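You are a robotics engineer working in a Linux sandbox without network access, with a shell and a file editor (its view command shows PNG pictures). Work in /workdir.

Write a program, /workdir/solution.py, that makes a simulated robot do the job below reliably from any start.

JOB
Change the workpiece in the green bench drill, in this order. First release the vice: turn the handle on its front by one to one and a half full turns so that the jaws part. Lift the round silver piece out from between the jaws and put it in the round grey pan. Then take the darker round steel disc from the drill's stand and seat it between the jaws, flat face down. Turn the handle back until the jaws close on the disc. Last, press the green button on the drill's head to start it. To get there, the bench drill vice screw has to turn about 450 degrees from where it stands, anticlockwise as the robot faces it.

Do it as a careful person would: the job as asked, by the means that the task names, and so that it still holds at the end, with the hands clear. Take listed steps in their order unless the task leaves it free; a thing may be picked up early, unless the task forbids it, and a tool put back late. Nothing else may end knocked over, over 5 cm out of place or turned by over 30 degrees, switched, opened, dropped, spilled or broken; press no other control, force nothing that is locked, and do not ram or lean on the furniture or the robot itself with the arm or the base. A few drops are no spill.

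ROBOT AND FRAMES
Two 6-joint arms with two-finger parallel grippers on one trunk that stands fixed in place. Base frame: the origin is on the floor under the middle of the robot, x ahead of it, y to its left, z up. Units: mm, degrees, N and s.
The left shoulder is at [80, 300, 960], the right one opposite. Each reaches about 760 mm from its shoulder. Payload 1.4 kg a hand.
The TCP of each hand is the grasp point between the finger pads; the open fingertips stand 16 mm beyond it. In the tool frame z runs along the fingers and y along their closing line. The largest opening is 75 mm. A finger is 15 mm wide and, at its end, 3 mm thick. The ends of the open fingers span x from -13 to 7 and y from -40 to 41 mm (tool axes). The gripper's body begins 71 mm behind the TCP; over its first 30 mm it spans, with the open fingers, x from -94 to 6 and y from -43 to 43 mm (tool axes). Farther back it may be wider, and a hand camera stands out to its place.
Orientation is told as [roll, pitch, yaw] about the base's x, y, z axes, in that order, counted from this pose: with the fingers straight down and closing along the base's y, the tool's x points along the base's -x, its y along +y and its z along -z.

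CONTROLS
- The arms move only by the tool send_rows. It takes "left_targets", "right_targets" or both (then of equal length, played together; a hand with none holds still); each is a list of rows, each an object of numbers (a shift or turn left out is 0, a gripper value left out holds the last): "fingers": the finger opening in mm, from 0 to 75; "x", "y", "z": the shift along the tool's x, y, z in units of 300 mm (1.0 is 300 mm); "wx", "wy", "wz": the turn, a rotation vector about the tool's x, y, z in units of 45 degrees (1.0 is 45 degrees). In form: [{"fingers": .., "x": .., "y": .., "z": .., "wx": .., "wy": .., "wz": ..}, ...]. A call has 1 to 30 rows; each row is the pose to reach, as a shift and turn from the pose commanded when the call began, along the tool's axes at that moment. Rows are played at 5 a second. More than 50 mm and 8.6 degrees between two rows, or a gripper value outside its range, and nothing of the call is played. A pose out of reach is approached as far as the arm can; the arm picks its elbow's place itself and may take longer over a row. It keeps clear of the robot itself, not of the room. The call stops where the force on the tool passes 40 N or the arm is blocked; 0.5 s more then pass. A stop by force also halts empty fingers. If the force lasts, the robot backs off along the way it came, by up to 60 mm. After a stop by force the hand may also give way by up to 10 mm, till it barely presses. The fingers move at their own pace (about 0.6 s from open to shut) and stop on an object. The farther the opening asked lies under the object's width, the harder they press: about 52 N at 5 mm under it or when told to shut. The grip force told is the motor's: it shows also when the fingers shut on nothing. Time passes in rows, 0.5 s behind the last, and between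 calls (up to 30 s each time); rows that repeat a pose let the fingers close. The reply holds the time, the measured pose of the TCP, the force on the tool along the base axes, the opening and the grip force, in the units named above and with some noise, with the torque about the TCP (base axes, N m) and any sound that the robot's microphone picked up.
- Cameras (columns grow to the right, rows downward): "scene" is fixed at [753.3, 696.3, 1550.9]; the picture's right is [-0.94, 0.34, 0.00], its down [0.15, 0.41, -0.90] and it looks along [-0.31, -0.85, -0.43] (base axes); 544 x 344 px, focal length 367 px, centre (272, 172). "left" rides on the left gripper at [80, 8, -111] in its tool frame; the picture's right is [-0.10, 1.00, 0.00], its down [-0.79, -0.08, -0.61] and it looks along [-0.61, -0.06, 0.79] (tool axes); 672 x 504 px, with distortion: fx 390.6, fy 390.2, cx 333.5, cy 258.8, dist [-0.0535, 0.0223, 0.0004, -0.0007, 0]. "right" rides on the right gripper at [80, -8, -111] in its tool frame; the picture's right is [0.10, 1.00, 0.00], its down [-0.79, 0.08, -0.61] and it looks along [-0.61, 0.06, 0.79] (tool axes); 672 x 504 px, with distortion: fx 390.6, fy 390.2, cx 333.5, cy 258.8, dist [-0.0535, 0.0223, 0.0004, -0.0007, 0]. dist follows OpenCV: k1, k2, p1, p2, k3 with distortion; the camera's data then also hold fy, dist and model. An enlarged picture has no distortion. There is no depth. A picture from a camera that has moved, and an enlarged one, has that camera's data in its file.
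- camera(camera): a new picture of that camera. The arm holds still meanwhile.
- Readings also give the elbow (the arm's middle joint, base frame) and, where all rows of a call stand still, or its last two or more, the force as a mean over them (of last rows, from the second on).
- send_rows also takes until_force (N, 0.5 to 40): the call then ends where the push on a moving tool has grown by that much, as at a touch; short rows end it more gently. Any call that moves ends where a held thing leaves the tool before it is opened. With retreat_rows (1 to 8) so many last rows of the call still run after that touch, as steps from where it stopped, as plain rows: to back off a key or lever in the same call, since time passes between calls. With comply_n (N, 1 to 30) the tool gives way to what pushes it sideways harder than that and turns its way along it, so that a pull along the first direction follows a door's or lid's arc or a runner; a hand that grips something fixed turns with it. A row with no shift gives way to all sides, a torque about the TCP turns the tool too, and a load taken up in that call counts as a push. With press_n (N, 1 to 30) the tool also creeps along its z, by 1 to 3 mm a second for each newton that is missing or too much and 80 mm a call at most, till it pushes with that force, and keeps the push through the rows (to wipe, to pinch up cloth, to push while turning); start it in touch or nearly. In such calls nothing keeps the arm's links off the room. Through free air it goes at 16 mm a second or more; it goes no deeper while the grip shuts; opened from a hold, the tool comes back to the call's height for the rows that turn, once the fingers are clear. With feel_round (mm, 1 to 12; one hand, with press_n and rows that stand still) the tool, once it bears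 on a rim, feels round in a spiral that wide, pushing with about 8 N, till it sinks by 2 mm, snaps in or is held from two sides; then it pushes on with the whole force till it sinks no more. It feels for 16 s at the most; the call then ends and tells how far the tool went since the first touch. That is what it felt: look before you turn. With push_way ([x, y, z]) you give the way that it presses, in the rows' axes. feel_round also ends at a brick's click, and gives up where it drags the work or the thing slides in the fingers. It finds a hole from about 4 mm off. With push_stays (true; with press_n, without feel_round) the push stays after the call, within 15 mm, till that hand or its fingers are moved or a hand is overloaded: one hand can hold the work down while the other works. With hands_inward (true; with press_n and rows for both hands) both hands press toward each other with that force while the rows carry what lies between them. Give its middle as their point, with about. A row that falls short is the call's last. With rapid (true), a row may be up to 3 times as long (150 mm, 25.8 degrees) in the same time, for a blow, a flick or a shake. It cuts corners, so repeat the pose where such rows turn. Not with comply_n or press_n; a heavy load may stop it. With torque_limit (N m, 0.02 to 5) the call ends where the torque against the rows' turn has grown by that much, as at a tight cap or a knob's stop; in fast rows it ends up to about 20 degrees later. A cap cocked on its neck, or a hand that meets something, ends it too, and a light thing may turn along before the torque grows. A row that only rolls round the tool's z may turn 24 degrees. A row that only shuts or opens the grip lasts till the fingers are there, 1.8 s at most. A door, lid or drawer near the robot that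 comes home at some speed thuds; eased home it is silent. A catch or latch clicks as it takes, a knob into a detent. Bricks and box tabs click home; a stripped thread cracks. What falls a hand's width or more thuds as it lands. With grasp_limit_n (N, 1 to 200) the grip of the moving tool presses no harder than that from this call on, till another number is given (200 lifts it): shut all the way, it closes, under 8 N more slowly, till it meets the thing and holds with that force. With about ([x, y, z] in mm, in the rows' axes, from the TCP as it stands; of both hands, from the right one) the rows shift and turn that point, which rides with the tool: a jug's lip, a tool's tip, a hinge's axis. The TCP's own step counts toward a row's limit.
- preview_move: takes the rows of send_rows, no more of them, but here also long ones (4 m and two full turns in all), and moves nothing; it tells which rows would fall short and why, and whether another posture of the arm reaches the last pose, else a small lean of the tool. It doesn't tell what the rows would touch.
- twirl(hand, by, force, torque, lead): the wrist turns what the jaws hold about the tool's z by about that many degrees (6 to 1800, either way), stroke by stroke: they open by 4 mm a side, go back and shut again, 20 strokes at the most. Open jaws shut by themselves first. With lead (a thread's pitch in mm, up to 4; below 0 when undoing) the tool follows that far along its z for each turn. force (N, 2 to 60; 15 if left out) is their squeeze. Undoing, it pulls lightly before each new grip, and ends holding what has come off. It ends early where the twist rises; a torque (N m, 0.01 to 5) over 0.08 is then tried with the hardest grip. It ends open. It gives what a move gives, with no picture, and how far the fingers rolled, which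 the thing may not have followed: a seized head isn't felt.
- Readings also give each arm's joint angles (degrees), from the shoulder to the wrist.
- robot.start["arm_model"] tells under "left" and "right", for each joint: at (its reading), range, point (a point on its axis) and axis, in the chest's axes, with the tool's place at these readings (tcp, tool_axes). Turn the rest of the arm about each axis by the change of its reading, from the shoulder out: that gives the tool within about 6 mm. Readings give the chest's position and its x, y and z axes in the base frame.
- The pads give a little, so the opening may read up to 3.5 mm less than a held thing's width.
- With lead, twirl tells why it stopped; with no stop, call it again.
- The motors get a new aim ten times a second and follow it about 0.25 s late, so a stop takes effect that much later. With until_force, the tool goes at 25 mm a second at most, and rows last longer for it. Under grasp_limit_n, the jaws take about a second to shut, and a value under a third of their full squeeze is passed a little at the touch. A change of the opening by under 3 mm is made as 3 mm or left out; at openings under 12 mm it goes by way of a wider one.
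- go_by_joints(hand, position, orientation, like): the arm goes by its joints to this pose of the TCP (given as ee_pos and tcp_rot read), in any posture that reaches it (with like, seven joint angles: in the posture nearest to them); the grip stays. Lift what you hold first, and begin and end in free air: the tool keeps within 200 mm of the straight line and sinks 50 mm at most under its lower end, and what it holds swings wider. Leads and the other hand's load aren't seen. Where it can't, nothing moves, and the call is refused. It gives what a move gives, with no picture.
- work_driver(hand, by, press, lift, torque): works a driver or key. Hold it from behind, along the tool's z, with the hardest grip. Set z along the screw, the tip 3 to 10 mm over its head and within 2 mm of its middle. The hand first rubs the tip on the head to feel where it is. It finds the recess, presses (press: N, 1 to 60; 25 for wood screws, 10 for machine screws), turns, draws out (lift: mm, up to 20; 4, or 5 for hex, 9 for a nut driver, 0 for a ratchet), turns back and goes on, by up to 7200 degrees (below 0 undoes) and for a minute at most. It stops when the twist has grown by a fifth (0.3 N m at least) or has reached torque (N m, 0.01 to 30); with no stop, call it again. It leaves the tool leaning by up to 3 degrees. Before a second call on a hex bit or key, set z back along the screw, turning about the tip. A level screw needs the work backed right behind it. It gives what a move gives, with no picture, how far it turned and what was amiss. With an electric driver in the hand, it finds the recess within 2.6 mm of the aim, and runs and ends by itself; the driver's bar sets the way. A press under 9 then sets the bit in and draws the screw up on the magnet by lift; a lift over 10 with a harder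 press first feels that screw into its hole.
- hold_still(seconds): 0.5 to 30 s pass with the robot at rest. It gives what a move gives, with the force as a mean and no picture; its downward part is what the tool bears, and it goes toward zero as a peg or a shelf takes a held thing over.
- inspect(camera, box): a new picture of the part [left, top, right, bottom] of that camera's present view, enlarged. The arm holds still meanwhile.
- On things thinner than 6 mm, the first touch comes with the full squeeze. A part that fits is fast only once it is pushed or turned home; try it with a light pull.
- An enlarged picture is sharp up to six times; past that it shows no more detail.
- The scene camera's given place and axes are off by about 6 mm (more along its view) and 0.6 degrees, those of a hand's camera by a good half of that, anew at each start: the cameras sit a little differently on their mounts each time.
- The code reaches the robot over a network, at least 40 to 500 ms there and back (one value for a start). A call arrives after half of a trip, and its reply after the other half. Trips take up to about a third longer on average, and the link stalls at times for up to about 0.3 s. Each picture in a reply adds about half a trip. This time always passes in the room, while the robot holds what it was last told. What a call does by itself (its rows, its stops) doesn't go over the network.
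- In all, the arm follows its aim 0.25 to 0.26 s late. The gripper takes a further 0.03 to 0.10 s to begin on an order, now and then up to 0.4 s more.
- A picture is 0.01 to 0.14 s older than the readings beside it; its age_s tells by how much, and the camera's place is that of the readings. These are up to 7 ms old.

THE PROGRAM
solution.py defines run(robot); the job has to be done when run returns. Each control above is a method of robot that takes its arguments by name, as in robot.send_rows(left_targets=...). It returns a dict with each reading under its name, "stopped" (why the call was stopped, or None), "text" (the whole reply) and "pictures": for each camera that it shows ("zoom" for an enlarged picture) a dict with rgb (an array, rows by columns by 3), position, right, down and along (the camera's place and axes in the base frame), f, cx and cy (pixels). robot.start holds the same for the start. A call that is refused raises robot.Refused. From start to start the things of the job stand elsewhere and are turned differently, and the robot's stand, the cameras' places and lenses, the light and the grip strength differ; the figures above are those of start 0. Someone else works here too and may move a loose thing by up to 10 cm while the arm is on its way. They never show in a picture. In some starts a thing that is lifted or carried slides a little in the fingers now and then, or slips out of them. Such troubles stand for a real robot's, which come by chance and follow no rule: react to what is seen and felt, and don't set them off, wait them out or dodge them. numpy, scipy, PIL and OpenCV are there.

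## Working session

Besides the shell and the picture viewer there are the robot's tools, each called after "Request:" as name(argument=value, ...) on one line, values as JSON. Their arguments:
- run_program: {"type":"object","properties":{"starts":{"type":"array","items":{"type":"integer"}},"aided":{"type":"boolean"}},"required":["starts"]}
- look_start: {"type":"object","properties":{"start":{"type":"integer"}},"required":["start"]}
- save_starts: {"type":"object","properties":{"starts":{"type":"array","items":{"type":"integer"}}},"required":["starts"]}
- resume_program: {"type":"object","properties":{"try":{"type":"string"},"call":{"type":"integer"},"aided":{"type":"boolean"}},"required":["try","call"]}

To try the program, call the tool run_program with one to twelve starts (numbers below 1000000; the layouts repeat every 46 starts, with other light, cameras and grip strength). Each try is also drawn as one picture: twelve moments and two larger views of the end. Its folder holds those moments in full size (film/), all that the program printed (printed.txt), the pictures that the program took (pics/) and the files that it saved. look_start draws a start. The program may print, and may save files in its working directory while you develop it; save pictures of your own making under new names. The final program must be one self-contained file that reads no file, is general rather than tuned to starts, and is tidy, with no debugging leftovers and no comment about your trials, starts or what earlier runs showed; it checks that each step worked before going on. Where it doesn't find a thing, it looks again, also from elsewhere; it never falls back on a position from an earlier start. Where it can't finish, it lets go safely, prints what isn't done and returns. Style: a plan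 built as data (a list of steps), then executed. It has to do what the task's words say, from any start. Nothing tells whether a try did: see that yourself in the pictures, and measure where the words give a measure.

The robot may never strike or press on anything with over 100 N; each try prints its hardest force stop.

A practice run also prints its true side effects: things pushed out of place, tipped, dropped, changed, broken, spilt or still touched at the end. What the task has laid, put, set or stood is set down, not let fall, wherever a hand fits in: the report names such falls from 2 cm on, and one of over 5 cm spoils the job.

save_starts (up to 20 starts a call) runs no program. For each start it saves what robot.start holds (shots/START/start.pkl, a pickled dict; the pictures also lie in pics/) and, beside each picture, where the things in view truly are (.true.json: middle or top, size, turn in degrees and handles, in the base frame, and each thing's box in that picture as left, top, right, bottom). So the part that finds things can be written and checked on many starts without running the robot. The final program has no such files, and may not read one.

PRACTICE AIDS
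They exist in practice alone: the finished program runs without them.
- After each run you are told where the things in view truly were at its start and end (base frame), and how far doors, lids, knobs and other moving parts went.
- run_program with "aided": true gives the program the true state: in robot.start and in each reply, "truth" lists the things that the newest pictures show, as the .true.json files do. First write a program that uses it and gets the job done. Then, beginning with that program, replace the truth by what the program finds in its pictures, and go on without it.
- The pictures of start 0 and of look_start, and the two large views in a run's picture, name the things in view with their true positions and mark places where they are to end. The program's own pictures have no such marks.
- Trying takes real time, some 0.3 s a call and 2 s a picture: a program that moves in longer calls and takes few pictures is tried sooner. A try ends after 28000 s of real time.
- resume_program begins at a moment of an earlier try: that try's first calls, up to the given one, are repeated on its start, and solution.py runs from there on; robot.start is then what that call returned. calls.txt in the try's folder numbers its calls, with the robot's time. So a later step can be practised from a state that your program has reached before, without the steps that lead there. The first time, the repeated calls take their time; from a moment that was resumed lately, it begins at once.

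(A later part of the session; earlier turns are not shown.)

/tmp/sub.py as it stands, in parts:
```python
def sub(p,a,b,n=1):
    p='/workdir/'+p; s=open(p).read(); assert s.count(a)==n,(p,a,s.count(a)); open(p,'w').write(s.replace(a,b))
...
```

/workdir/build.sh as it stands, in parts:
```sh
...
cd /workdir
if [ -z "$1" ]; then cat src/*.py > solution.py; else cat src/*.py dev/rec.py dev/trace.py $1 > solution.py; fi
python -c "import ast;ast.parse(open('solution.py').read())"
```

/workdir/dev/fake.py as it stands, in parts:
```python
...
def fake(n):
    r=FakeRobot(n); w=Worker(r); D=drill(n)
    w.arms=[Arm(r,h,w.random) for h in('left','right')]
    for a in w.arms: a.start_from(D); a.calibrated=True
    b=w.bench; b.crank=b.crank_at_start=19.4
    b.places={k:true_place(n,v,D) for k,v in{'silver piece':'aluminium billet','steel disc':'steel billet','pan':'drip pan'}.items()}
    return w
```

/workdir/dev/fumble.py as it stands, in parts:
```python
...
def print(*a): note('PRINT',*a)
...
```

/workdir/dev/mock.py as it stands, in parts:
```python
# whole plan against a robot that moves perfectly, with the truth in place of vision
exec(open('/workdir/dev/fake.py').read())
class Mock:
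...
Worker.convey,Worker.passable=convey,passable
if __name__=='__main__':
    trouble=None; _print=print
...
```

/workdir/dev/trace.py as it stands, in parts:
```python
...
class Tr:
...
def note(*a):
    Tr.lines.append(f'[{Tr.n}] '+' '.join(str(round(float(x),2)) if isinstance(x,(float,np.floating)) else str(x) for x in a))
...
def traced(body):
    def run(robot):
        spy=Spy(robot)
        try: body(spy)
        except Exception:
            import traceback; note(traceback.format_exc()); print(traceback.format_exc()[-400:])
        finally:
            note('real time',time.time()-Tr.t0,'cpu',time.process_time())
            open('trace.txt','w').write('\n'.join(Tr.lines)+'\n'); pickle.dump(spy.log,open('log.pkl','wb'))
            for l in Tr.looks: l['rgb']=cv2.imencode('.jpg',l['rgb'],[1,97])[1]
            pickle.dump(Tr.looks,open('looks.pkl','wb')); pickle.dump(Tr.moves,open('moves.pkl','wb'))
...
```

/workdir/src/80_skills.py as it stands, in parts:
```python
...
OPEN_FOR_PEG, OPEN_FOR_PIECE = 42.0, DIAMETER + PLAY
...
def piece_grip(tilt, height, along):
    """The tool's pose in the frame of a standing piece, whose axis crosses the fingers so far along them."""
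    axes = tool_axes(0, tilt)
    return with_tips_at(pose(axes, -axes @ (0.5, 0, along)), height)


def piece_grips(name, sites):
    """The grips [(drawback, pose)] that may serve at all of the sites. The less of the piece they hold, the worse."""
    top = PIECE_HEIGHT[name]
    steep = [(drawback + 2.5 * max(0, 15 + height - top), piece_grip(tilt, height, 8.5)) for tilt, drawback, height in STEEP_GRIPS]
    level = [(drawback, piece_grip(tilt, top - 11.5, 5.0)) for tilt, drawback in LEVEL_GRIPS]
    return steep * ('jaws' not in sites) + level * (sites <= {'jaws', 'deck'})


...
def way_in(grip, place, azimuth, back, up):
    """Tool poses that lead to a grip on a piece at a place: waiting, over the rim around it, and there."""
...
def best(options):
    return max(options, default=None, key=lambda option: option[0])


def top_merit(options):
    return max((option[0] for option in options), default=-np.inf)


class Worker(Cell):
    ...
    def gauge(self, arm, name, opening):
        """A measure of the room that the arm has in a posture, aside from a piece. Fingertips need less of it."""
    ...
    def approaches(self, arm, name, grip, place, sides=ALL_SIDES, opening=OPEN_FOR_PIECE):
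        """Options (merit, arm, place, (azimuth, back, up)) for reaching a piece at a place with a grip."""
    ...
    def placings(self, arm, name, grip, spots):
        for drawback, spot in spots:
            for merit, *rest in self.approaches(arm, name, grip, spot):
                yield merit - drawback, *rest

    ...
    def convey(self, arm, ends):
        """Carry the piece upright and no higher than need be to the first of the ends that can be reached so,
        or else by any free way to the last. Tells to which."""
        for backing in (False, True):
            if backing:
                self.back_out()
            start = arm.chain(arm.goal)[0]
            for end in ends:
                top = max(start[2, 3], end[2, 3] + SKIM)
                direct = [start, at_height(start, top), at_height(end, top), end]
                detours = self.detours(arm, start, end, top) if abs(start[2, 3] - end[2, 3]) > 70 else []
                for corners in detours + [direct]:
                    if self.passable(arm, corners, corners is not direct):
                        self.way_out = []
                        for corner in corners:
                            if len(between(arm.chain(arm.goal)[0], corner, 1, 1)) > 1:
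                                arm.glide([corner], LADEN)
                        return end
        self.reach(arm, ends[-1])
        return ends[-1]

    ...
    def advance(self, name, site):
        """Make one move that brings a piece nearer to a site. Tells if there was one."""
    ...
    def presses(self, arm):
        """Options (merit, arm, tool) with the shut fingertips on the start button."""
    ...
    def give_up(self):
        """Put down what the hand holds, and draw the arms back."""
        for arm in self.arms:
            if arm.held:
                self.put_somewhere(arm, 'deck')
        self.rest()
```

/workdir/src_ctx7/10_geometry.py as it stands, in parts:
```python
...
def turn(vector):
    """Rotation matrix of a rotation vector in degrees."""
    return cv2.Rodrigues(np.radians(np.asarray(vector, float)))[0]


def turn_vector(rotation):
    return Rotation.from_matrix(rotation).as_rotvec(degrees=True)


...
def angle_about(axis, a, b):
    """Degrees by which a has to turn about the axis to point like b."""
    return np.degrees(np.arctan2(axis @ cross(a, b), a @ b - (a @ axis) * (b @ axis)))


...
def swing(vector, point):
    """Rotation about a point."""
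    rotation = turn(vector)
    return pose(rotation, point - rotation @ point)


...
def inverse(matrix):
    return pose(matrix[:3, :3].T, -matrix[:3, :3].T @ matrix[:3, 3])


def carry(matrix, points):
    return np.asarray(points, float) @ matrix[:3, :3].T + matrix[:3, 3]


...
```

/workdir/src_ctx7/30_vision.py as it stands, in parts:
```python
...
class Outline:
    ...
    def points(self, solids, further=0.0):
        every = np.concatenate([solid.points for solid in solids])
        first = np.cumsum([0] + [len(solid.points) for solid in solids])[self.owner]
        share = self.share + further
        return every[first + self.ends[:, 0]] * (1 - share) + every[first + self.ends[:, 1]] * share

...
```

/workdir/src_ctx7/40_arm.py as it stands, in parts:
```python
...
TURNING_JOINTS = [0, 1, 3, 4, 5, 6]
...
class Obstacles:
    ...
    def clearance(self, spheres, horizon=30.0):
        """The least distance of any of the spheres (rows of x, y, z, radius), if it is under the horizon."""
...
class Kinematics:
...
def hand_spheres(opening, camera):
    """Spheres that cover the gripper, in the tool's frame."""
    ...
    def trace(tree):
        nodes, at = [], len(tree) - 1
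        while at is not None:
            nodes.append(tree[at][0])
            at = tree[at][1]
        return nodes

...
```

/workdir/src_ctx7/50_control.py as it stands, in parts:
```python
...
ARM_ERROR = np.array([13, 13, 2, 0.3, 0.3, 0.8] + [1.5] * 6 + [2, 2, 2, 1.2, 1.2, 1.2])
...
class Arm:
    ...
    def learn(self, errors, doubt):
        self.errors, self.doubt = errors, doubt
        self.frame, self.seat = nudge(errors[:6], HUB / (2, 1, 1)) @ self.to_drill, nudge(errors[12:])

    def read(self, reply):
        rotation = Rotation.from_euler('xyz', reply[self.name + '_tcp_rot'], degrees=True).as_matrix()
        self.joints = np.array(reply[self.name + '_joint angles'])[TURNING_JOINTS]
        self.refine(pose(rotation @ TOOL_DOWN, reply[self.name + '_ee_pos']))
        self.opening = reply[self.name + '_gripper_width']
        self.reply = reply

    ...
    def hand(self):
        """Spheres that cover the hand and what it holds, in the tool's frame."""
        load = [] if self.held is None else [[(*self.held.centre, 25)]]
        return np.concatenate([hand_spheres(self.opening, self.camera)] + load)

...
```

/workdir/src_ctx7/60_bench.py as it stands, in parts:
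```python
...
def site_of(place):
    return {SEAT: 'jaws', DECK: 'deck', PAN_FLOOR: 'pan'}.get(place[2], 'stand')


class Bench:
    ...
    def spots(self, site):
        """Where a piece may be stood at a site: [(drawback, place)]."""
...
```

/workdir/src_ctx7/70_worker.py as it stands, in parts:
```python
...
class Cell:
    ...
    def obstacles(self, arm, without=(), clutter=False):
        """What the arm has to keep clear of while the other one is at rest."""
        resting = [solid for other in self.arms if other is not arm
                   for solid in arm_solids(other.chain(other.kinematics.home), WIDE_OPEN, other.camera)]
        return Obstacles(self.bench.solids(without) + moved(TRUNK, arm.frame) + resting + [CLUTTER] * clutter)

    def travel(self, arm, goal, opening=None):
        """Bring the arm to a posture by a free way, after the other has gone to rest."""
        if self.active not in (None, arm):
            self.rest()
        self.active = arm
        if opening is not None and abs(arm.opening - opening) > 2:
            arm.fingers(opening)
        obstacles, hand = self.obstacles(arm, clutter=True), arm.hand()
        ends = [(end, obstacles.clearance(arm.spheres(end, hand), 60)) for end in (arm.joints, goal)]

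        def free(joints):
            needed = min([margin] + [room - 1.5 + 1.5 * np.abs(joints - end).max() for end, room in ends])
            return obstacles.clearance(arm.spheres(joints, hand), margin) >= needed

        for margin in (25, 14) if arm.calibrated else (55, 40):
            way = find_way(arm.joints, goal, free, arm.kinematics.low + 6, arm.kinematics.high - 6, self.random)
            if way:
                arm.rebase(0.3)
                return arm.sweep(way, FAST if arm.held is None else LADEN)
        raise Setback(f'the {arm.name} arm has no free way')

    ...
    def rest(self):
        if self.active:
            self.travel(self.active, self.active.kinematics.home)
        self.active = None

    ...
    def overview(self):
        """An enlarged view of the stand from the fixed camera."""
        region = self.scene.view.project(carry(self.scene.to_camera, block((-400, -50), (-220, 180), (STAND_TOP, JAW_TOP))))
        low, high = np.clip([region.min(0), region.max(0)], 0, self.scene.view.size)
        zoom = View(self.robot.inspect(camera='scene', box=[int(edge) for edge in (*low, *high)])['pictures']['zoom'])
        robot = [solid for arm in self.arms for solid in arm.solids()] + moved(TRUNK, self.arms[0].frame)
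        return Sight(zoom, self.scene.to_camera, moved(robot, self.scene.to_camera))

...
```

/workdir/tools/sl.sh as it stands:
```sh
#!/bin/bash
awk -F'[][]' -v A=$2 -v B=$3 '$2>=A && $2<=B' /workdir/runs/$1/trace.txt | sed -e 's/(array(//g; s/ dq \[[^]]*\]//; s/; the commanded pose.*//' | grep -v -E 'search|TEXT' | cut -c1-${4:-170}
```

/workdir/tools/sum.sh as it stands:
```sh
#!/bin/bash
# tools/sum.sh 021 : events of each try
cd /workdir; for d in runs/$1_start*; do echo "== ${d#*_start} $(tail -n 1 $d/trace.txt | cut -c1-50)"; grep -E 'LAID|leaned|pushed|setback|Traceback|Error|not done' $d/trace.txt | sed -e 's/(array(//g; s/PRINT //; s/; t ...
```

```bash
cd /workdir && tools/sum.sh 025 | grep -v 'made to' | uniq -f1 -c | cut -c1-170; tools/sl.sh 025_start155 66 94 150 | grep -v -E 'settle|evid' | sed -e 's/ F \[[^]]*\]//' | head -50;  tools/sl.sh 025_start157 50 90 150 | grep -v -E 'settle|evid' | sed -e 's/ F \[[^]]*\]//' | head -50
```

```text
      1 == 138 [318] real time 1428.59 cpu 134.25
      1 [89] leaned [ -94. , -227.6,  770. ]), 0) [-323.1,  -27.9,  770. ]), 0)
      1 [138] leaned [-208.7, -128.9,  774. ]), 0) [ -52.7, -212.5,  770. ]), 0)
      1 [143] setback: the steel disc is not seen where it was
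      1 [185] leaned [-208.7, -128.9,  774. ]), 0) [ -99.7, -226.5,  770. ]), 0)
      1 == 140 [351] real time 1409.9 cpu 160.32
      1 [97] leaned [ -59. , -212.7,  770. ]), 0) [-316.8,   51. ,  770. ]), 0)
      1 [146] leaned [-232., -132.,  774.]), 0) [-103.2, -228.8,  770. ]), 0)
      1 [193] leaned [-232., -132.,  774.]), 0) [ -57.1, -212. ,  770. ]), 0)
      1 [198] setback: the steel disc is not seen where it was
      1 == 145 [340] real time 1421.13 cpu 135.25
      1 [87] leaned [-229.3, -268.3,  770. ]), 0) [-205.4,  142.7,  770. ]), 0)
      1 [121] setback: the steel disc is not seen where it was
      1 [146] leaned [-255. ,  -77.6,  774. ]), 0) [-338.7,   44.1,  770. ]), 0)
      1 [188] leaned [-255. ,  -77.6,  774. ]), 0) [-139.2, -240.8,  770. ]), 0)
      1 == 155 [94] real time 468.73 cpu 44.84
      1 [94] Traceback (most recent call last):
      2 AttributeError: 'NoneType' object has no attribute 'glide'
      1 == 157 [88] real time 470.74 cpu 73.4
      9 [63] setback: the silver piece is out of reach
      1 [88] not done: put the silver piece in the pan; seat the steel disc between the jaws; close the jaws on the disc; start the drill;
      1 == 159 [331] real time 1328.38 cpu 143.84
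      1 [83] leaned [-138.6, -239.6,  770. ]), 0) [-345.4,   56.6,  770. ]), 0)
      1 [136] leaned [-261. , -137.3,  774. ]), 0) [-321.8,    3.4,  770. ]), 0)
      1 [181] leaned [-261. , -137.3,  774. ]), 0) [-140.6, -237.1,  770. ]), 0)
[66]   follow 9 miss [ 0.8 -0.2  4. ]
[67] look#11 left sup 0.43 678 nudge [ 1.7 -1.6  1.5  0.1 -0.2  0.4] tool [  15.   138.8 1037.8]
[67] located silver piece [ -2.7   0.7 910. ] None true [ -2.2,  -0.5, 910. ]), 0)
[67] choose left ndarray tuple
[68] fingers 58.0 -> 57.9 tool [  14.6  139.  1037.6]
[69]   follow 6 miss [ 0.2  0.1 -0.7]
[70] look#12 left sup 0.53 490 nudge [ 0.1 -1.2 -1.4 -0.1  0.1  0.1] tool [ -2.9  73.9 973.3]
[71]   follow 7 miss [ 0.5 -0.3  0.1]
[72] look#13 left sup 0.47 480 nudge [-0.5  0.5  0.5 -0.1  0.1 -0.1] tool [ -1.7   5.5 968.4]
[73]   follow 3 miss [-1.   0.5 -0.9]
[74]   follow 4 miss [ 0.1 -2.   7.6]
[75] fingers 0.0 -> 39.0 tool [ -3.    3.9 938.3]
[76]   follow 11 miss [ 0.8 -0.9 -3.2] 39.0 [ -1.6,   0.8, 939. ]), 2) believed [ -1.8   2.3 942.1]
[76] PRINT setback: made to fail ('silver piece', np.False_)
[78]   follow 7 miss [-1.4  0.4  2.2] 39.0 [ -7. ,  71.2, 945. ]), 1) believed [ -4.1  72.2 946.5]
[78] choose left [41.2 31.1 80.9 23.2 98.3  6.7]
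[79]   follow 23 miss [-0.3 -0.4  1.5] 39.0 [-226.,  132.,  905.]), 36) believed [-225.   141.9  922.3]
[80] look#14 left sup 0.46 228 nudge [-0.4  0.4  0.1 -0.1  0.1 -0.2] tool [-226.9  128.3  946.4]
[81]   follow 18 miss [-0.2  0.3  0.4] 39.0 [ 57.6, 335.2, 851. ]), 80) believed [ 54.6 350.9 876.1]
[82] located pan [-261.1 -108.9  770. ] None true [-266. , -114.6,  770. ]), 0)
[82] PRINT setback: made to fail ('silver piece', np.True_)
[82] choose left [41.2 31.1 80.9 23.1 98.3  6.8]
[83]   follow 18 miss [-0.2 -2.5  1.3] 39.0 [-226.6,  130.7,  906. ]), 36) believed [-225.1  139.9  922.2]
[84] look#15 left sup 0.46 229 nudge [ 0.1  0.1  0.1 -0.   0.1 -0.1] tool [-227.3  126.5  947. ]
[85]   follow 18 miss [-1.2 -0.3  1. ] 39.0 [ 57. , 333.9, 852. ]), 81) believed [ 53.5 350.3 876.7]
[86] located pan [-261.1 -108.9  770. ] None true [-266. , -114.6,  770. ]), 0)
[86] PRINT setback: made to fail ('silver piece', np.True_)
[86] choose left tuple [-170.4  106.   770. ]
[87]   follow 1 miss [-0.6 -0.4  0.4] 39.0 [ 57. , 333.9, 854. ]), 81) believed [ 54.  350.2 878.4]
[88]   follow 17 miss [ 1.4 -0.5  0.5] 39.0 [-167.9,  104.1,  846. ]), 29) believed [-167.2  112.3  859.6]
[89]   follow 1 miss [ 0.4 -0.8  1.5] 39.0 [-168.9,  103.8,  843. ]), 29) believed [-168.1  111.9  855.5]
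[90] look#16 left sup 0.38 314 nudge [-1.4  1.1 -0.9  0.3 -0.1 -0.3] tool [-169.8   99.8  881.9]
[91]   follow 5 miss [-0.1 -0.1  0.1] 39.0 [-170.5,  105.3,  792. ]), 29) believed [-168.8  112.7  804.1]
[92]   follow 7 miss [-0.8  1.2  1.2] 39.0 [-170.8,  106.3,  767. ]), 29) believed [-169.6  113.9  779.3]
[93] fingers 53.0 -> 53.1 tool [-172.6  103.1  804.8]
[94]   follow 10 miss [-0.6 -0.1 -0. ]
[94] Traceback (most recent call last):
[94] PRINT ution.py", line 1808, in put_somewhere
[94] real time 468.73 cpu 44.84
[50]   follow 6 miss [-1.6  0.4  0.1]
[51] fingers 0.0 -> 18.6 tool [-264.1  -19.2  936.5]
[52]   follow 6 miss [-1.6  0.   0.8] crank 354.43 351.7
[53]   follow 6 miss [-2.6  0.2  1. ] crank 383.37 380.9
[54]   follow 6 miss [-3.   0.6  0.6] crank 412.86 411.0
[55]   follow 6 miss [-3.7  0.   0.5] crank 441.76 440.9
[56]   follow 6 miss [-3.9  0.2  0.7] crank 470.68 469.8
[57]   follow 1 miss [-0.1  1.7  1. ] crank 468.36 469.8
[58] fingers 42.0 -> 42.4 tool [-266.9   34.4  892.5]
[59]   follow 7 miss [-0.1  0.6 -1.8]
[60] look#10 left sup 0.37 517 nudge [ 0.3 -0.9 -0.4  0.1  0.1  0. ] tool [-324.5   54.6  900.1]
[60] crank 471.35 true 469.8 (0.3, 66, array([ 1.2, -0.1, -0.2,  0.9]))
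[60] PRINT done: release the vice
[60] choose right [21.9 37.  42.8 56.5 91.3  3.6]
[61]   follow 16 miss [-1.2 -0.2 -0.2]
[62]   follow 11 miss [1.1 3.9 1.5]
[63] look#11 right sup 0.52 584 nudge [ 1.  -0.7 -0.1  0.1 -0.1 -0.1] tool [-178.3 -133.6 1075.9]
[63] located silver piece [ -3.6  -0.1 910. ] None true [ -2.2,  -0.5, 910. ]), 0)
[63] PRINT setback: the silver piece is out of reach
[64] choose right [22.2 36.2 44.4 55.8 91.7  3.8]
[65]   follow 1 miss [-0.3  1.2 -6. ]
[66] look#12 right sup 0.51 613 nudge [-0.   0.  -0.3 -0.1 -0.  -0. ] tool [-182.8 -136.3 1065.9]
[66] located silver piece [ -3.4   0.2 910. ] None true [ -2.2,  -0.5, 910. ]), 0)
[66] PRINT setback: the silver piece is out of reach
[67] choose right [22.2 36.  44.6 55.6 91.7  3.8]
[68]   follow 1 miss [ 0.1 -0.8  3.9]
[69] look#13 right sup 0.52 590 nudge [-0.7 -0.3  0.2  0.  -0.1 -0. ] tool [-182.9 -137.  1076.7]
[69] located silver piece [ -3.5  -0.1 910. ] None true [ -2.2,  -0.5, 910. ]), 0)
[69] PRINT setback: the silver piece is out of reach
[70] choose right [22.1 36.  44.8 55.5 91.7  3.8]
[71]   follow 1 miss [-0.  -1.   1.8]
[72] look#14 right sup 0.52 598 nudge [-0.4 -0.5  0.1  0.1 -0.1 -0. ] tool [-182.9 -138.4 1075.4]
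[72] located silver piece [ -3.6  -0.1 910. ] None true [ -2.2,  -0.5, 910. ]), 0)
[72] PRINT setback: the silver piece is out of reach
[73] choose right [22.1 36.  44.9 55.4 91.7  3.8]
[74]   follow 1 miss [-0.8 -0.1  2.4]
[75] look#15 right sup 0.52 599 nudge [ 0.1 -0.2  0.3 -0.  -0.   0. ] tool [-182.9 -138.  1074.7]
[75] located silver piece [ -3.5  -0.3 910. ] None true [ -2.2,  -0.5, 910. ]), 0)
[75] PRINT setback: the silver piece is out of reach
[76] choose right [22.1 36.  44.9 55.4 91.7  3.8]
[77]   follow 1 miss [ 0.3 -0.   2.2]
[78] look#16 right sup 0.52 595 nudge [-0.1 -0.1  0.1  0.  -0.   0. ] tool [-182.4 -137.6 1075.1]
[78] located silver piece [ -3.5  -0.1 910. ] None true [ -2.2,  -0.5, 910. ]), 0)
[78] PRINT setback: the silver piece is out of reach
[79] choose right [22.  36.1 44.8 55.5 91.7  3.8]
[80]   follow 1 miss [-1.  -0.1 -1.7]
[81] look#17 right sup 0.52 609 nudge [ 0.4  0.1 -0.1 -0.   0.  -0. ] tool [-182.8 -138.2 1070.8]
[81] located silver piece [ -3.4   0.1 910. ] None true [ -2.2,  -0.5, 910. ]), 0)
[81] PRINT setback: the silver piece is out of reach
[82] choose right [22.1 36.1 44.8 55.5 91.8  3.9]
```

```bash
cd /workdir && cat dev/fake.py; cat dev/plan8.py; sed -n 1,112p src/40_arm.py; python3 - <<'E'
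import pickle
for r in ('025_start157','024_start19'):
    L=pickle.load(open(f'/workdir/runs/{r}/log.pkl','rb')); print(r,L[1][2]['chest position'],L[1][2]['chest axes'])
E
```

```text
# planning only: a robot that moves perfectly and a Worker that knows the truth
exec(open('/workdir/tools/load.py').read())
np.set_printoptions(precision=0)
class FakeRobot:
    class Refused(Exception): pass
    def __init__(s,n): s.start=pickle.load(open(f'/workdir/shots/{n}/start.pkl','rb'))
def true_place(s,name,D):
    t=[t for t in things(s) if t['name']==name and 'centre' in t][0]; p=carry(inverse(D),t['centre']); p[2]=t['foot_top_z'][0]; return p
def fake(n):
    r=FakeRobot(n); w=Worker(r); D=drill(n)
    w.arms=[Arm(r,h,w.random) for h in('left','right')]
    for a in w.arms: a.start_from(D); a.calibrated=True
    b=w.bench; b.crank=b.crank_at_start=19.4
    b.places={k:true_place(n,v,D) for k,v in{'silver piece':'aluminium billet','steel disc':'steel billet','pan':'drip pan'}.items()}
    return w
# share of moved disc places that can be dealt with
exec(open('/workdir/dev/plan1.py').read().split('for n in')[0])
class Stop(Exception): pass
def chain(w,name,spots):
    b=w.bench; out=[]
    def push(name,arm,poses,end): out.append(f'push {arm.name[0]}>{end[:2]}'); b.places[name]=end
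    def pick(arm,name,grip,route): w.grip=grip; w.m=best(w.approaches(arm,name,grip,b.places[name]))[0]
    def put(arm,spots): o=best(w.placings(arm,name,w.grip,spots)); b.places[name]=o[2]; out.append(f'move {arm.name[0]}{w.m:.0f}/{o[0]:.0f}>{o[2][:2]}')
    w.push,w.pick,w.put=push,pick,put
    for k in range(6):
        if not w.advance(name,'jaws'): return out+['STUCK'],-99
        if site_of(b.places[name])=='deck': return out,w.m
    return out+['LOOP'],-99
K=int(sys.argv[1]); bad=tot=0
for n in [int(a) for a in sys.argv[2:]]:
    w=fake(n); b=w.bench; t=time.time(); b.crank+=450; rng=np.random.default_rng(n); name='steel disc'
    b.places['silver piece']=np.r_[b.places['pan'][:2],774]; spots=None; old=b.places[name]
    R=b.resting_places(name); d=np.linalg.norm(R-old,axis=1); R=R[(d>45)&(d<100)&(R[:,2]==770)&(np.linalg.norm(R-b.places['pan'],axis=1)>105)&(abs(carry(inverse(STAND_POSE),R)[:,:2])<STAND_HALF-25).all(1)&((R[:,0]<-145)|(abs(R[:,1])>157))]; t=time.time()
    for k,p in enumerate([old]+list(rng.choice(R,K))):
        b.places[name]=p; out,m=chain(w,name,spots); tot+=1; bad+=m<-50
        if m<10 or len(out)>1: print(n,p[:2],' | '.join(out),round(time.time()-t),'s',flush=True)
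        t=time.time()
print('bad',bad,'of',tot)


# ---------------------------------------------------------------- arms

TOOL_DOWN = np.diag([-1.0, 1.0, -1.0])
TURNING_JOINTS = [0, 1, 3, 4, 5, 6]
DIRECTIONS = unit(np.r_[[Z, -Z], lathe((0, 0, 0), Z, [(0, 1)], 24), lathe((0, 0, 0), Z, [(1, 1), (-1, 1)], 8),
                        lathe((0, 0, 0), Z, [(2.4, 1), (-2.4, 1), (1, 2.4), (-1, 2.4)], 4)]).astype(np.float32)


def tool_axes(azimuth, tilt, roll=0.0):
    """Fingers tilted from straight down toward an azimuth, then rolled about themselves."""
    return turn(azimuth * Z) @ turn(-tilt * Y) @ TOOL_DOWN @ turn(roll * Z)


def between(start, end, millimetres, degrees):
    """Poses along the straight way from start (left out) to end, in steps no longer than given."""
    vector, way = turn_vector(end[:3, :3] @ start[:3, :3].T), end[:3, 3] - start[:3, 3]
    count = int(max(np.linalg.norm(way) / millimetres, np.linalg.norm(vector) / degrees)) + 1
    return [pose(turn(vector * k / count) @ start[:3, :3], start[:3, 3] + way * k / count) for k in range(1, count + 1)]


def beads(start, end, radius, count):
    start, end = np.append(start, radius), np.append(end, radius)
    return start + np.arange(count)[:, None] / max(count - 1, 1) * (end - start)


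class Obstacles:
    """Quick, slightly pessimistic distances from spheres to convex solids."""

    def __init__(self, solids):
        self.extents = np.array([(solid.points @ DIRECTIONS.T).max(0) for solid in solids], np.float32)
        self.low = np.array([solid.points.min(0) for solid in solids], np.float32).T[..., None]
        self.high = np.array([solid.points.max(0) for solid in solids], np.float32).T[..., None]

    def clearance(self, spheres, horizon=30.0):
        """The least distance of any of the spheres (rows of x, y, z, radius), if it is under the horizon."""
        columns = np.ascontiguousarray(spheres.T, np.float32)
        centres, radii = columns[:3, None], columns[3]
        solid, sphere = np.nonzero(np.maximum(self.low - centres, centres - self.high).max(0) - radii < horizon)
        if not len(solid):
            return horizon
        gaps = (columns[:3, sphere].T @ DIRECTIONS.T - self.extents[solid]).max(1) - radii[sphere]
        return min(horizon, float(gaps.min()))


class Kinematics:
    """One arm's chain of six joints, in the base frame."""

    def __init__(self, start, name):
        model = start['arm_model'][name]
        chest = pose(np.array(start['chest axes']).T, start['chest position'])
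        self.home = np.array(model['at'])[TURNING_JOINTS]
        self.low, self.high = np.array(model['range'])[TURNING_JOINTS].T
        self.points = carry(chest, np.array(model['point'])[TURNING_JOINTS])
        self.axes = unit(np.array(model['axis'])[TURNING_JOINTS] @ chest[:3, :3].T)
        self.tool = chest @ pose(Rotation.from_matrix(np.array(model['tool_axes']).T).as_matrix(), model['tcp'])
        twists = np.zeros((6, 4, 4))
        twists[:, :3, :3] = np.cross(np.eye(3), self.axes[:, None])
        twists[:, :3, 3] = np.cross(self.points, self.axes)
        self.twists, self.squares = twists, twists @ twists
        self.wrist = self.points[5] + self.axes[5] * (self.axes[5] @ (self.points[4] - self.points[5]))
        self.limbs = np.diff(self.points[1:4], axis=0)
        self.straight = self.home[2] - angle_about(self.axes[2], *self.limbs)
        self.low[2] = max(self.low[2], self.straight)

    def chain(self, joints):
        """The tool's pose, and a point and the direction of each joint's axis."""
        angles = np.radians(joints - self.home)[:, None, None]
        links = np.eye(4) + np.sin(angles) * self.twists + (1 - np.cos(angles)) * self.squares
        for k in range(1, 6):
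            links[k] = links[k - 1] @ links[k]
        points = (links[:, :3, :3] @ self.points[..., None])[..., 0] + links[:, :3, 3]
        return links[5] @ self.tool, points, (links[:, :3, :3] @ self.axes[..., None])[..., 0]

    def posture(self, target):
        """The joint angles that put the tool at the target, whatever their ranges; None if it is too far away."""
        motion, (waist, pitch, _, _, side, roll) = target @ inverse(self.tool), self.axes
        first = angle_about(waist, self.wrist - self.points[0], carry(motion, self.wrist) - self.points[0])
        motion = swing(-first * waist, self.points[0]) @ motion
        pointing = motion[:3, :3] @ roll
        total = angle_about(pitch, roll, pointing)
        reach = carry(motion, self.wrist) - turn(total * pitch) @ (self.wrist - self.points[3]) - self.points[1]
        upper, lower = np.linalg.norm(self.limbs, axis=1)
        bend = (reach @ reach - upper ** 2 - lower ** 2) / (2 * upper * lower)
        if abs(bend) > 1:
            return None
        third = self.straight + np.degrees(np.arccos(bend)) - self.home[2]
        second = angle_about(pitch, self.limbs[0] + turn(third * pitch) @ self.limbs[1], reach)
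        fifth = angle_about(side, roll, turn(-total * pitch) @ pointing)
        sixth = angle_about(roll, side, turn(-fifth * side) @ turn(-total * pitch) @ motion[:3, :3] @ side)
        return wrap(self.home + (first, second, third, total - second - third, fifth, sixth))

    def solve(self, target, near, forward=None, spare=3.0, slack=0.5):
        """Joint angles in their ranges, near the given ones, that put the tool within the slack of the target, or None."""
        joints = np.array(near, float)
        for _ in range(40):
            tool, points, axes = (forward or self.chain)(joints)
            miss = np.append(target[:3, 3] - tool[:3, 3], 200 * cv2.Rodrigues(target[:3, :3] @ tool[:3, :3].T)[0])
            if miss @ miss < 0.01:
                return joints
            jacobian = np.hstack([cross(axes, tool[:3, 3] - points), 200 * axes])
            step = np.degrees(np.linalg.solve(jacobian @ jacobian.T + 60 * np.eye(6), jacobian @ miss))
            step *= min(1, 25 / np.abs(step).max())
            before, joints = joints, np.clip(joints + step, self.low + spare, self.high - spare)
            if np.abs(joints - before).max() < 0.003:
                break
        return joints if miss @ miss < slack ** 2 else None


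def hand_spheres(opening, camera):
    """Spheres that cover the gripper, in the tool's frame."""
025_start157 [-0.1, 0.1, 960.2] [[1.0, 0.0, 0.0], [0.0, 1.0, 0.0], [0.0, 0.0, 1.0]]
024_start19 [0.1, 0.2, 960.1] [[1.0, 0.0, 0.0], [0.0, 1.0, 0.0], [0.0, 0.0, 1.0]]
```

Request:
save_starts(starts=[157])

```text
shots/157: start.pkl, pics/000_scene.true.json, pics/000_right.true.json, pics/000_left.true.json
```

```bash
cd /workdir && export OMP_NUM_THREADS=1 && python3 - <<'E'
exec(open('/workdir/tools/sub.py').read())
sub('src/80_skills.py',"""        for backing in (False, True):
            if backing:""","""        self.active = arm
        for backing in (False, True):
            if backing:""")
sub('src/70_worker.py',"""        self.rest()
        yield self.overview()""","""        if not any(arm.held for arm in self.arms):
            self.rest()
        yield self.overview()""")
sub('dev/trace.py',"note('real time'","[note('errors',a.name,a.errors.round(2).tolist()) for a in Tr.w.arms]; note('real time'")
E
./build.sh; cat > dev/plan10.py <<'E'
# is every step within reach, with the arms' errors drawn at random?
exec(open('/workdir/dev/fake.py').read())
def chain(w,name,site):
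    b=w.bench; out=[]
    def push(name,arm,poses,end): out.append(f'push {arm.name[0]}>{end[:2]}'); b.places[name]=end
    def pick(arm,name,grip,route): w.grip=grip; w.m=top_merit(w.approaches(arm,name,grip,b.places[name]))
    def put(arm,spots): o=best(w.placings(arm,name,w.grip,spots)); b.places[name]=o[2]; out.append(f'{arm.name[0]}{w.m:.0f}/{o[0]:.0f}>{o[2]}')
    w.push,w.pick,w.put=push,pick,put; w.setbacks=0
    for k in range(9):
        if not w.advance(name,site):
            w.setbacks+=1; out.append('x')
            if w.setbacks>RETRY: return out,False
        if site_of(b.places[name])==site: return out,True
    return out+['LOOP'],False
RETRY=int(os.environ.get('RETRY',0))
def draw_errors(w,rng):
    for a in w.arms:
        e=rng.normal(size=18)*ARM_ERROR; e[:6]*=.4; a.learn(e,a.doubt)
if __name__=='__main__':
  K=int(sys.argv[1])
  for n in [int(a) for a in sys.argv[2:]]:
    w=fake(n); b=w.bench; rng=np.random.default_rng(n); P=dict(b.places); t=time.time(); bad=collections.Counter()
    for k in range(K):
        draw_errors(w,rng); b.places=dict(P); b.crank=19.4+450
        for name,site in (('silver piece','pan'),('steel disc','jaws')):
            out,ok=chain(w,name,site); bad[name[:5]]+=not ok
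            if not ok or len(out)>3: print('  ',n,k,name,' | '.join(out),flush=True)
            b.places[name]=b.spots(site)[0][1]
        b.crank=19.4-270; w.setbacks=RETRY
        if not any(any(w.presses(a)) for a in w.arms): bad['button']+=1
    print(n,dict(bad),'of',K,round(time.time()-t),'s',flush=True)
E
sed -i '1a import os' dev/plan10.py; (timeout 560 python3 dev/plan10.py 8 19 7 16 25 & timeout 560 python3 dev/plan10.py 8 26 40 45 39; wait)
```

```text
   19 7 silver piece x
19 {'silve': 1, 'steel': 0, 'button': 4} of 8 139 s
26 {'silve': 0, 'steel': 0} of 8 177 s
40 {'silve': 0, 'steel': 0} of 8 122 s
7 {'silve': 0, 'steel': 0} of 8 296 s
45 {'silve': 0, 'steel': 0} of 8 146 s
```

```bash
cd /workdir && export OMP_NUM_THREADS=1 && cat > dev/plan11.py <<'E'
import sys
sys.argv=sys.argv[:1]; src=open('/workdir/dev/plan10.py').read().split("if __name__")[0]; exec(src)
from scipy.optimize import least_squares
def fit_errors(w,run,upto=99):
    Lk=pickle.load(open(f'/workdir/runs/{run}/looks.pkl','rb'))[:upto]; G=pickle.load(open(f'/workdir/runs/{run}/log.pkl','rb'))
    for a in w.arms:
        D=[(np.array(G[l['n']-1][2][a.name+'_joint angles'])[TURNING_JOINTS],l['tool']) for l in Lk if l['arm']==a.name]
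        def res(x):
            a.learn(x*ARM_ERROR,a.doubt); r=[x]
            for q,T in D:
                t=a.chain(q)[0]; r+=[(t[:3,3]-T[:3,3])/1.5,turn_vector(t[:3,:3]@T[:3,:3].T)/.25]
            return np.concatenate(r)
        x=least_squares(res,np.zeros(18)).x; res(x); print(a.name,len(D),(x*ARM_ERROR).round(1).tolist())
if __name__=='__main__':
    w=fake(157); fit_errors(w,'025_start157',12); b=w.bench; b.crank+=451; name='silver piece'; b.places[name]=np.array([-3.5,0,910.])
    pickle.dump([a.errors for a in w.arms],open('/workdir/v/err157.pkl','wb'))
    print(w.arms[0].kinematics.low,w.arms[0].kinematics.high)
    for a in w.arms:
        print(a.name,'jaws',[round(top_merit(w.approaches(a,name,g,b.places[name])),1) for _,g in piece_grips(name,{'jaws'})])
        for _,sp in b.spots('deck')+b.spots('pan'): print(a.name,sp,[float(round(top_merit(w.approaches(a,name,g,sp)),0)) for _,g in piece_grips(name,{site_of(sp)})])
E
python3 dev/plan11.py
```

```text
Traceback (most recent call last):
  File "/workdir/dev/plan11.py", line 15, in <module>
    w=fake(157); fit_errors(w,'025_start157',12); b=w.bench; b.crank+=451; name='silver piece'; b.places[name]=np.array([-3.5,0,910.])
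                 ~~~~~~~~~~^^^^^^^^^^^^^^^^^^^^^
  File "/workdir/dev/plan11.py", line 7, in fit_errors
    D=[(np.array(G[l['n']-1][2][a.name+'_joint angles'])[TURNING_JOINTS],l['tool']) for l in Lk if l['arm']==a.name]
                 ~~~~~~~~~~~~~~^^^^^^^^^^^^^^^^^^^^^^^^
KeyError: 'left_joint angles'
```

```bash
cd /workdir && export OMP_NUM_THREADS=1 && sed -i "s/G\[l\['n'\]-1\]\[2\]\[a.name+'_joint angles'\]/[g[2] for g in G[:l['n']] if g[0]=='send_rows'][-1][a.name+'_joint angles']/" dev/plan11.py && python3 dev/plan11.py
```

```text
left 7 [2.6, 1.4, 0.4, 0.0, -0.3, -0.0, -0.1, -0.4, 0.6, 0.9, -0.4, 1.8, -0.5, -1.1, -1.1, -0.3, -0.1, -0.9]
right 5 [-4.1, -4.3, 0.7, -0.2, -0.1, 0.1, 0.2, 0.4, -0.5, -0.8, -0.9, -1.3, -0.8, -0.7, 0.4, 0.9, -0.5, -0.6]
[-148.  -88.   14.  -88.    2. -118.] [173. 118. 175.  88. 178. 118.]
left jaws [-inf, -inf, -inf, -inf]
left [-121.    0.  928.] [-inf, -inf, -inf, -inf, -inf, -inf, 37.0, -inf, 38.0, 42.0, 42.0, 42.0, 38.0]
left [-146.    0.  928.] [-inf, -inf, -inf, -inf, -inf, 39.0, 43.0, 39.0, 42.0, 42.0, 42.0, 42.0, 42.0]
left [-100.    0.  928.] [-inf, -inf, -inf, -inf, -inf, -inf, -inf, -inf, -inf, 41.0, 36.0, 40.0, 37.0]
left [-195.  -63.  774.] [-inf, -inf, -inf, -inf, -inf, -inf, -inf, -inf, -inf]
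left [-199.  -75.  774.] [-inf, -inf, -inf, -inf, -inf, -inf, -inf, -inf, -inf]
left [-203.  -86.  774.] [-inf, -inf, -inf, -inf, -inf, -inf, -inf, -inf, -inf]
left [-217.  -74.  774.] [-inf, -inf, -inf, -inf, -inf, -inf, -inf, -inf, -inf]
left [-185.  -85.  774.] [-inf, -inf, -inf, -inf, -inf, -inf, -inf, -inf, -inf]
right jaws [-inf, -inf, -inf, -inf]
right [-121.    0.  928.] [-inf, -inf, -inf, -inf, -inf, -inf, 17.0, -inf, -inf, 42.0, 42.0, 42.0, 42.0]
right [-146.    0.  928.] [-inf, -inf, -inf, -inf, -inf, -inf, 40.0, -inf, 39.0, 42.0, 42.0, 42.0, 42.0]
right [-100.    0.  928.] [-inf, -inf, -inf, -inf, -inf, -inf, -inf, -inf, -inf, 42.0, 42.0, 42.0, 42.0]
right [-195.  -63.  774.] [-inf, -inf, -inf, -inf, -inf, 23.0, -inf, -inf, 25.0]
right [-199.  -75.  774.] [-inf, -inf, -inf, 24.0, -inf, 25.0, -inf, 31.0, 25.0]
right [-203.  -86.  774.] [-inf, -inf, -inf, -inf, -inf, -inf, -inf, -inf, -inf]
right [-217.  -74.  774.] [-inf, -inf, -inf, -inf, -inf, -inf, -inf, -inf, -inf]
right [-185.  -85.  774.] [-inf, -inf, -inf, -inf, -inf, -inf, -inf, -inf, -inf]
```

```bash
cd /workdir && export OMP_NUM_THREADS=1 && cat > dev/plan12.py <<'E'
exec(open('/workdir/dev/plan10.py').read().split("if __name__")[0])
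w=fake(157); b=w.bench; b.crank+=451; name='silver piece'; place=b.places[name]=np.array([-3.5,0,910.])
for a,e in zip(w.arms,pickle.load(open('/workdir/v/err157.pkl','rb'))): a.learn(e,a.doubt)
def short(arm,T):
    s=arm.kinematics; target=inverse(arm.frame)@T@inverse(arm.seat)
    motion,(waist,pitch,_,_,side,roll)=target@inverse(s.tool),s.axes
    first=angle_about(waist,s.wrist-s.points[0],carry(motion,s.wrist)-s.points[0]); motion=swing(-first*waist,s.points[0])@motion
    total=angle_about(pitch,roll,motion[:3,:3]@roll); reach=carry(motion,s.wrist)-turn(total*pitch)@(s.wrist-s.points[3])-s.points[1]
    return np.linalg.norm(s.limbs,axis=1).sum()-np.linalg.norm(reach)
for a in w.arms:
    room=w.gauge(a,name,OPEN_FOR_PIECE); ob=w.obstacles(a,{name}); hand=hand_spheres(OPEN_FOR_PIECE,a.camera)
    def hroom(T):
        sp=np.c_[carry(T,hand[:,:3]),hand[:,3]]; f=sp[:,3]<5; return min(ob.clearance(sp[~f],23)-3,3*ob.clearance(sp[f],6)+3)
    AZ=np.arange(-60,61,7.5); print(a.name,' '.join(f'{x:7.0f}' for x in AZ))
    for tilt in (65,70,75,80,85,90,95):
        g=piece_grip(tilt,29-11.5,5.); row=[]
        for az in AZ:
            _,over,there=way_in(g,place,az,0,0); row.append(f'{min(short(a,there),short(a,over)):3.0f}/{min(hroom(there),hroom(over)):3.0f}')
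        print(tilt,'  ',' '.join(row))
E
python3 dev/plan12.py; sed -n 1,55p src/20_model.py; sed -n 110,179p src/40_arm.py
```

```text
left     -60     -52     -45     -38     -30     -22     -15      -8       0       8      15      22      30      38      45      52      60
65    -156/ -1 -133/ -0 -114/ -0 -98/  0 -86/  0 -77/ -7 -71/-24 -68/-29 -68/-29 -71/-29 -78/-29 -87/-23 -100/ -6 -116/  0 -136/ -0 -159/ -0 -188/ -1
70    -142/  8 -118/  9 -99/  9 -83/  9 -70/  7 -61/ -8 -55/-25 -52/-42 -52/-42 -55/-42 -62/-41 -72/-24 -85/ -8 -101/  8 -121/  9 -145/  9 -176/  8
75    -127/ 17 -104/ 18 -85/ 18 -69/ 17 -57/  5 -47/-10 -40/-26 -37/-31 -38/-31 -41/-31 -48/-31 -58/-26 -71/-10 -88/  5 -107/ 17 -131/ 18 -162/ 17
80    -114/ 15 -92/ 15 -73/ 15 -58/ 10 -45/ -3 -35/-15 -28/-27 -25/-41 -25/-41 -29/-41 -36/-41 -46/-28 -60/-16 -76/ -3 -95/  9 -117/ 15 -146/ 15
85    -102/  8 -82/  8 -64/  8 -48/  6 -35/ -7 -25/-21 -18/-32 -15/-32 -15/-32 -19/-32 -26/-32 -37/-32 -50/-22 -67/ -8 -85/  4 -106/  8 -130/  8
90    -95/  2 -76/  0 -58/  1 -42/  0 -28/-10 -18/-23 -11/-28  -8/-32  -8/-32 -12/-32 -19/-32 -30/-28 -44/-25 -60/-13 -78/ -1 -98/  0 -120/  2
95    -94/ -5 -73/ -7 -54/ -8 -38/ -9 -24/-14 -14/-26  -6/-30  -3/-31  -3/-31  -7/-31 -15/-31 -26/-30 -40/-29 -57/-17 -76/ -9 -97/ -9 -121/ -5
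right     -60     -52     -45     -38     -30     -22     -15      -8       0       8      15      22      30      38      45      52      60
65    -332/ -1 -305/ -0 -273/ -0 -237/  0 -200/ -4 -168/-21 -140/-28 -117/-28 -99/-28 -83/-28 -71/-22 -62/ -4 -57/  0 -54/  0 -54/ -0 -58/ -0 -65/ -1
70    -339/  8 -311/  9 -276/  9 -234/  9 -191/ -5 -155/-22 -126/-40 -103/-41 -84/-41 -68/-41 -56/-22 -46/ -5 -40/ 10 -38/  9 -38/  9 -42/  9 -49/  8
75    -346/ 17 -319/ 18 -282/ 18 -232/  8 -181/ -7 -141/-24 -112/-31 -89/-32 -70/-32 -54/-32 -42/-23 -32/ -6 -26/  8 -23/ 18 -24/ 18 -28/ 18 -35/ 17
80    -352/ 15 -327/ 15 -291/ 13 -230/ -0 -166/-14 -126/-26 -99/-41 -77/-41 -58/-41 -43/-41 -30/-25 -20/-13 -14/  1 -11/ 14 -11/ 15 -15/ 15 -23/ 15
85    -357/  8 -334/  8 -305/  8 -230/ -5 -145/-19 -112/-32 -88/-32 -67/-32 -49/-32 -33/-32 -20/-32 -10/-18  -4/ -3  -1/  8  -1/  8  -5/  8 -13/  8
90    -359/  2 -337/  0 -316/  1 -256/ -9 -124/-23 -102/-27 -80/-31 -60/-32 -42/-32 -26/-32 -13/-27  -3/-20   4/ -7   7/  0   6/  1   2/  0  -6/  2
95    -357/ -5 -334/ -7 -306/ -6 -230/-14 -133/-27 -102/-32 -79/-32 -58/-32 -39/-32 -23/-32  -9/-32   1/-24   8/-11  12/ -7  11/ -6   7/ -7  -1/ -5


# ---------------------------------------------------------------- shapes
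# The drill's frame has its origin on the floor under the spindle, x along the vice screw away
# from the operator, y to the operator's left and z up.

STAND_TOP = 770.0
PAN_FLOOR = 774.0
BASE_TOP = 829.0
SEAT = 910.0                            # floor of the gap between the jaws
DECK = 928.0                            # flat back of the sliding jaw
JAW_TOP = 931.0
FIXED_FACE, SLIDING_FACE = 20.5, -22.5  # the jaws' faces; the sliding one at zero travel
SCREW_LEAD = 4.0
HUB = np.array([-232.0, 0.0, 905.8])
CRANK_RADIUS = 37.3
BUTTON = np.array([-63.0, 22.5, 1240.3])
LAMP = np.array([-52.0, 0.0, 1285.0])
PIECE_RADIUS = 20.0
PIECE_HEIGHT = {'silver piece': 29.0, 'steel disc': 20.0}
PIECE_WEIGHT = {'silver piece': 0.95, 'steel disc': 1.9}
STAND_POSE = pose(turn(20 * Z), (32, 3, 0))
STAND_HALF = np.array([400.0, 235.0])
SCENE_ERROR = [5, 5, 8, 0.5, 0.5, 0.5]  # how far the fixed camera may be from where it is said to be

STAND = Solid('stand', 'green', block((-400, 400), (-235, 235), (730, STAND_TOP))).moved(STAND_POSE)
DRILL = [
    Solid('bed', 'green', block((-180, 70), (-55.5, 55.5), (850, 881), 8)),
    Solid('slide', 'plain', block((-50.2, 19.2), (-42.2, 42.2), (875, SEAT))),
    Solid('fixed plate', 'plain', block((FIXED_FACE, 26.8), (-55.1, 55.1), (900.8, 929))),
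    Solid('fixed jaw', 'green', np.r_[block((27.5, 57.5), (-55.2, 55.2), (870, 929.9), 4, 4),
                                      block((27.5, 69.8), (-55.2, 55.2), (870, 912.8), 4, 4)]),
    Solid('label', 'plain', block((-115, -45), (-55.8, -40), (857.5, 873.5))),
    Solid('swivel', 'green', lathe((-40, 0, 0), Z, [(820, 78), (836, 78)], 32)),
    Solid('base', 'green', block((-110, 283), (-122, 122), (765, BASE_TOP), 21)),
    Solid('foot', 'green', lathe((180.3, 0, 0), Z, [(815, 67), (1018.5, 39.4)])),
    Solid('column', 'shiny', lathe((180.3, 0, 0), Z, [(1000, 33.3), (1200, 33.3)])),
    Solid('head', 'green', block((-50, 250.5), (-65, 65), (1170, 1350), 19.5)),
    Solid('cover', 'green', block((-80.5, 419), (-91, 91), (1309, 1416), 27.5)),
    Solid('name plate', 'plain', block((-80.8, 0), (-55, 55), (1350, 1380))),
    Solid('start button', 'green', lathe(BUTTON, X, [(0, 11.8), (20, 11.8)])),
    Solid('stop button', 'shiny', lathe(BUTTON * (1, -1, 1), X, [(0, 11.8), (20, 11.8)])),
    Solid('chuck', 'shiny', lathe((0, 0, 0), Z, [(1060.7, 13.3), (1125, 21.2), (1190, 21.2)])),
    Solid('bit', 'shiny', lathe((0, 0, 0), Z, [(1001, 1.9), (1070, 1.9)], 8)),
    Solid('collar', 'shiny', lathe(HUB, X, [(19.2, 21.5), (38.8, 21.5)])),
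    Solid('neck', 'shiny', lathe(HUB, X, [(0, 10.8), (25, 10.8)])),
    Solid('hub', 'shiny', ball(HUB, 15.9)),
]
# Known only roughly: they hide things and are kept clear of, but are not matched to pictures.
SURROUNDINGS = [
    STAND,
    Solid('feed lever', 'shiny', np.r_[ball((60, -85, 1230), 26), ball((-78, -98, 1345), 22)]),
    Solid('motor', 'green', lathe((330, 0, 0), Z, [(1140, 80), (1310, 80)])),
    Solid('post', 'green', lathe((325, 345, 0), Z, [(700, 35), (1600, 35)], 8)),
]

def hand_spheres(opening, camera):
    """Spheres that cover the gripper, in the tool's frame."""
    finger = np.concatenate([
        beads((4.5, 1.5, 14), (4.5, 2, -58), 2, 13), beads((-4, 1.5, 14), (-45, 3, -31), 2, 11),
        beads((2.5, 3.5, -10), (2.5, 21, -54), 4, 6), beads((-24, 3.5, -10), (-56, 20, -45), 4, 6),
        beads((-56, 6, -45), (-88, 6, -56), 7, 4), beads((-88, 20, -56), (-2, 20, -62), 8, 6)])
    finger[:, 1] += opening / 2
    palm = [beads((x, -36, -71), (x, 36, -71), 12, 5) for x in (-5, -31, -57, -83)]
    return np.concatenate([finger, finger * (1, -1, 1, 1), *palm, beads((-44, 0, -100), (-44, 0, -175), 31, 4),
                           beads((-82, 0, -98), (-82, 0, -98), 20, 1), beads((0, 0, camera[2]), camera, 7, 8),
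                           beads(camera, camera, 17, 1)])


def link_spheres(chain):
    """Spheres that cover the upper arm, the forearm and the wrist, in the frame of the chain."""
    tool, points, _ = chain
    wrist = carry(tool, (-44, 0, -170))
    outward = unit(points[4] - carry(tool, (-44, 0, -167)))
    return np.concatenate([beads((points[1] + 2 * points[2]) / 3, points[2], 42, 3), beads(points[2], points[3], 42, 7)[1:],
                           beads(wrist + 45 * outward, wrist + 66 * outward, 39, 2)])


def arm_solids(chain, opening, camera):
    """The whole arm as solids, in the frame of the chain."""
    tool, points, _ = chain
    spheres = link_spheres(chain)
    limbs = [(points[1], points[2], 40), (points[2], points[3], 40), (spheres[-2, :3], spheres[-1, :3], 37),
             (carry(tool, (-20, 0, camera[2])), carry(tool, camera), 12)]
    return moved(hand_solids(opening), tool) + [
        Solid('arm', 'plain', np.r_[ball(start, radius, 8), ball(end, radius, 8)]) for start, end, radius in limbs]


def find_way(start, goal, free, low, high, random):
    """A list of joint postures from start to goal whose straight connections are free, or None."""
    def passable(a, b):
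        count = int(np.abs(b - a).max() / 1.5) + 2
        order = sorted(range(1, count), key=lambda k: -(k & -k))
        return all(free(a + (b - a) * k / count) for k in order)

    def grow(tree, toward, stride):
        nearest = int(np.argmin(np.abs(np.array([node for node, _ in tree]) - toward).sum(1)))
        way = toward - tree[nearest][0]
        node = tree[nearest][0] + way * min(1, stride / max(np.abs(way).max(), 1e-9))
        if free(node) and passable(tree[nearest][0], node):
            tree.append((node, nearest))
            return True
        return False

    def trace(tree):
        nodes, at = [], len(tree) - 1
        while at is not None:
            nodes.append(tree[at][0])
            at = tree[at][1]
        return nodes

    if passable(start, goal):
        return [start, goal]
    trees = [[(start, None)], [(goal, None)]]
    for attempt in range(900):
        this, other = trees[attempt % 2], trees[1 - attempt % 2]
        around = start + (goal - start) * random.random() + random.normal(0, 18 + attempt / 20, 6)
        if grow(this, np.clip(around, low, high), 14) and grow(other, this[-1][0], 360):
            way = trace(trees[0])[::-1] + trace(trees[1])[1:]
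            for _ in range(40):
                first, last = sorted(random.integers(0, len(way), 2))
                if last - first > 1 and passable(way[first], way[last]):
                    way = way[:first + 1] + way[last:]
            return way
    return None
```

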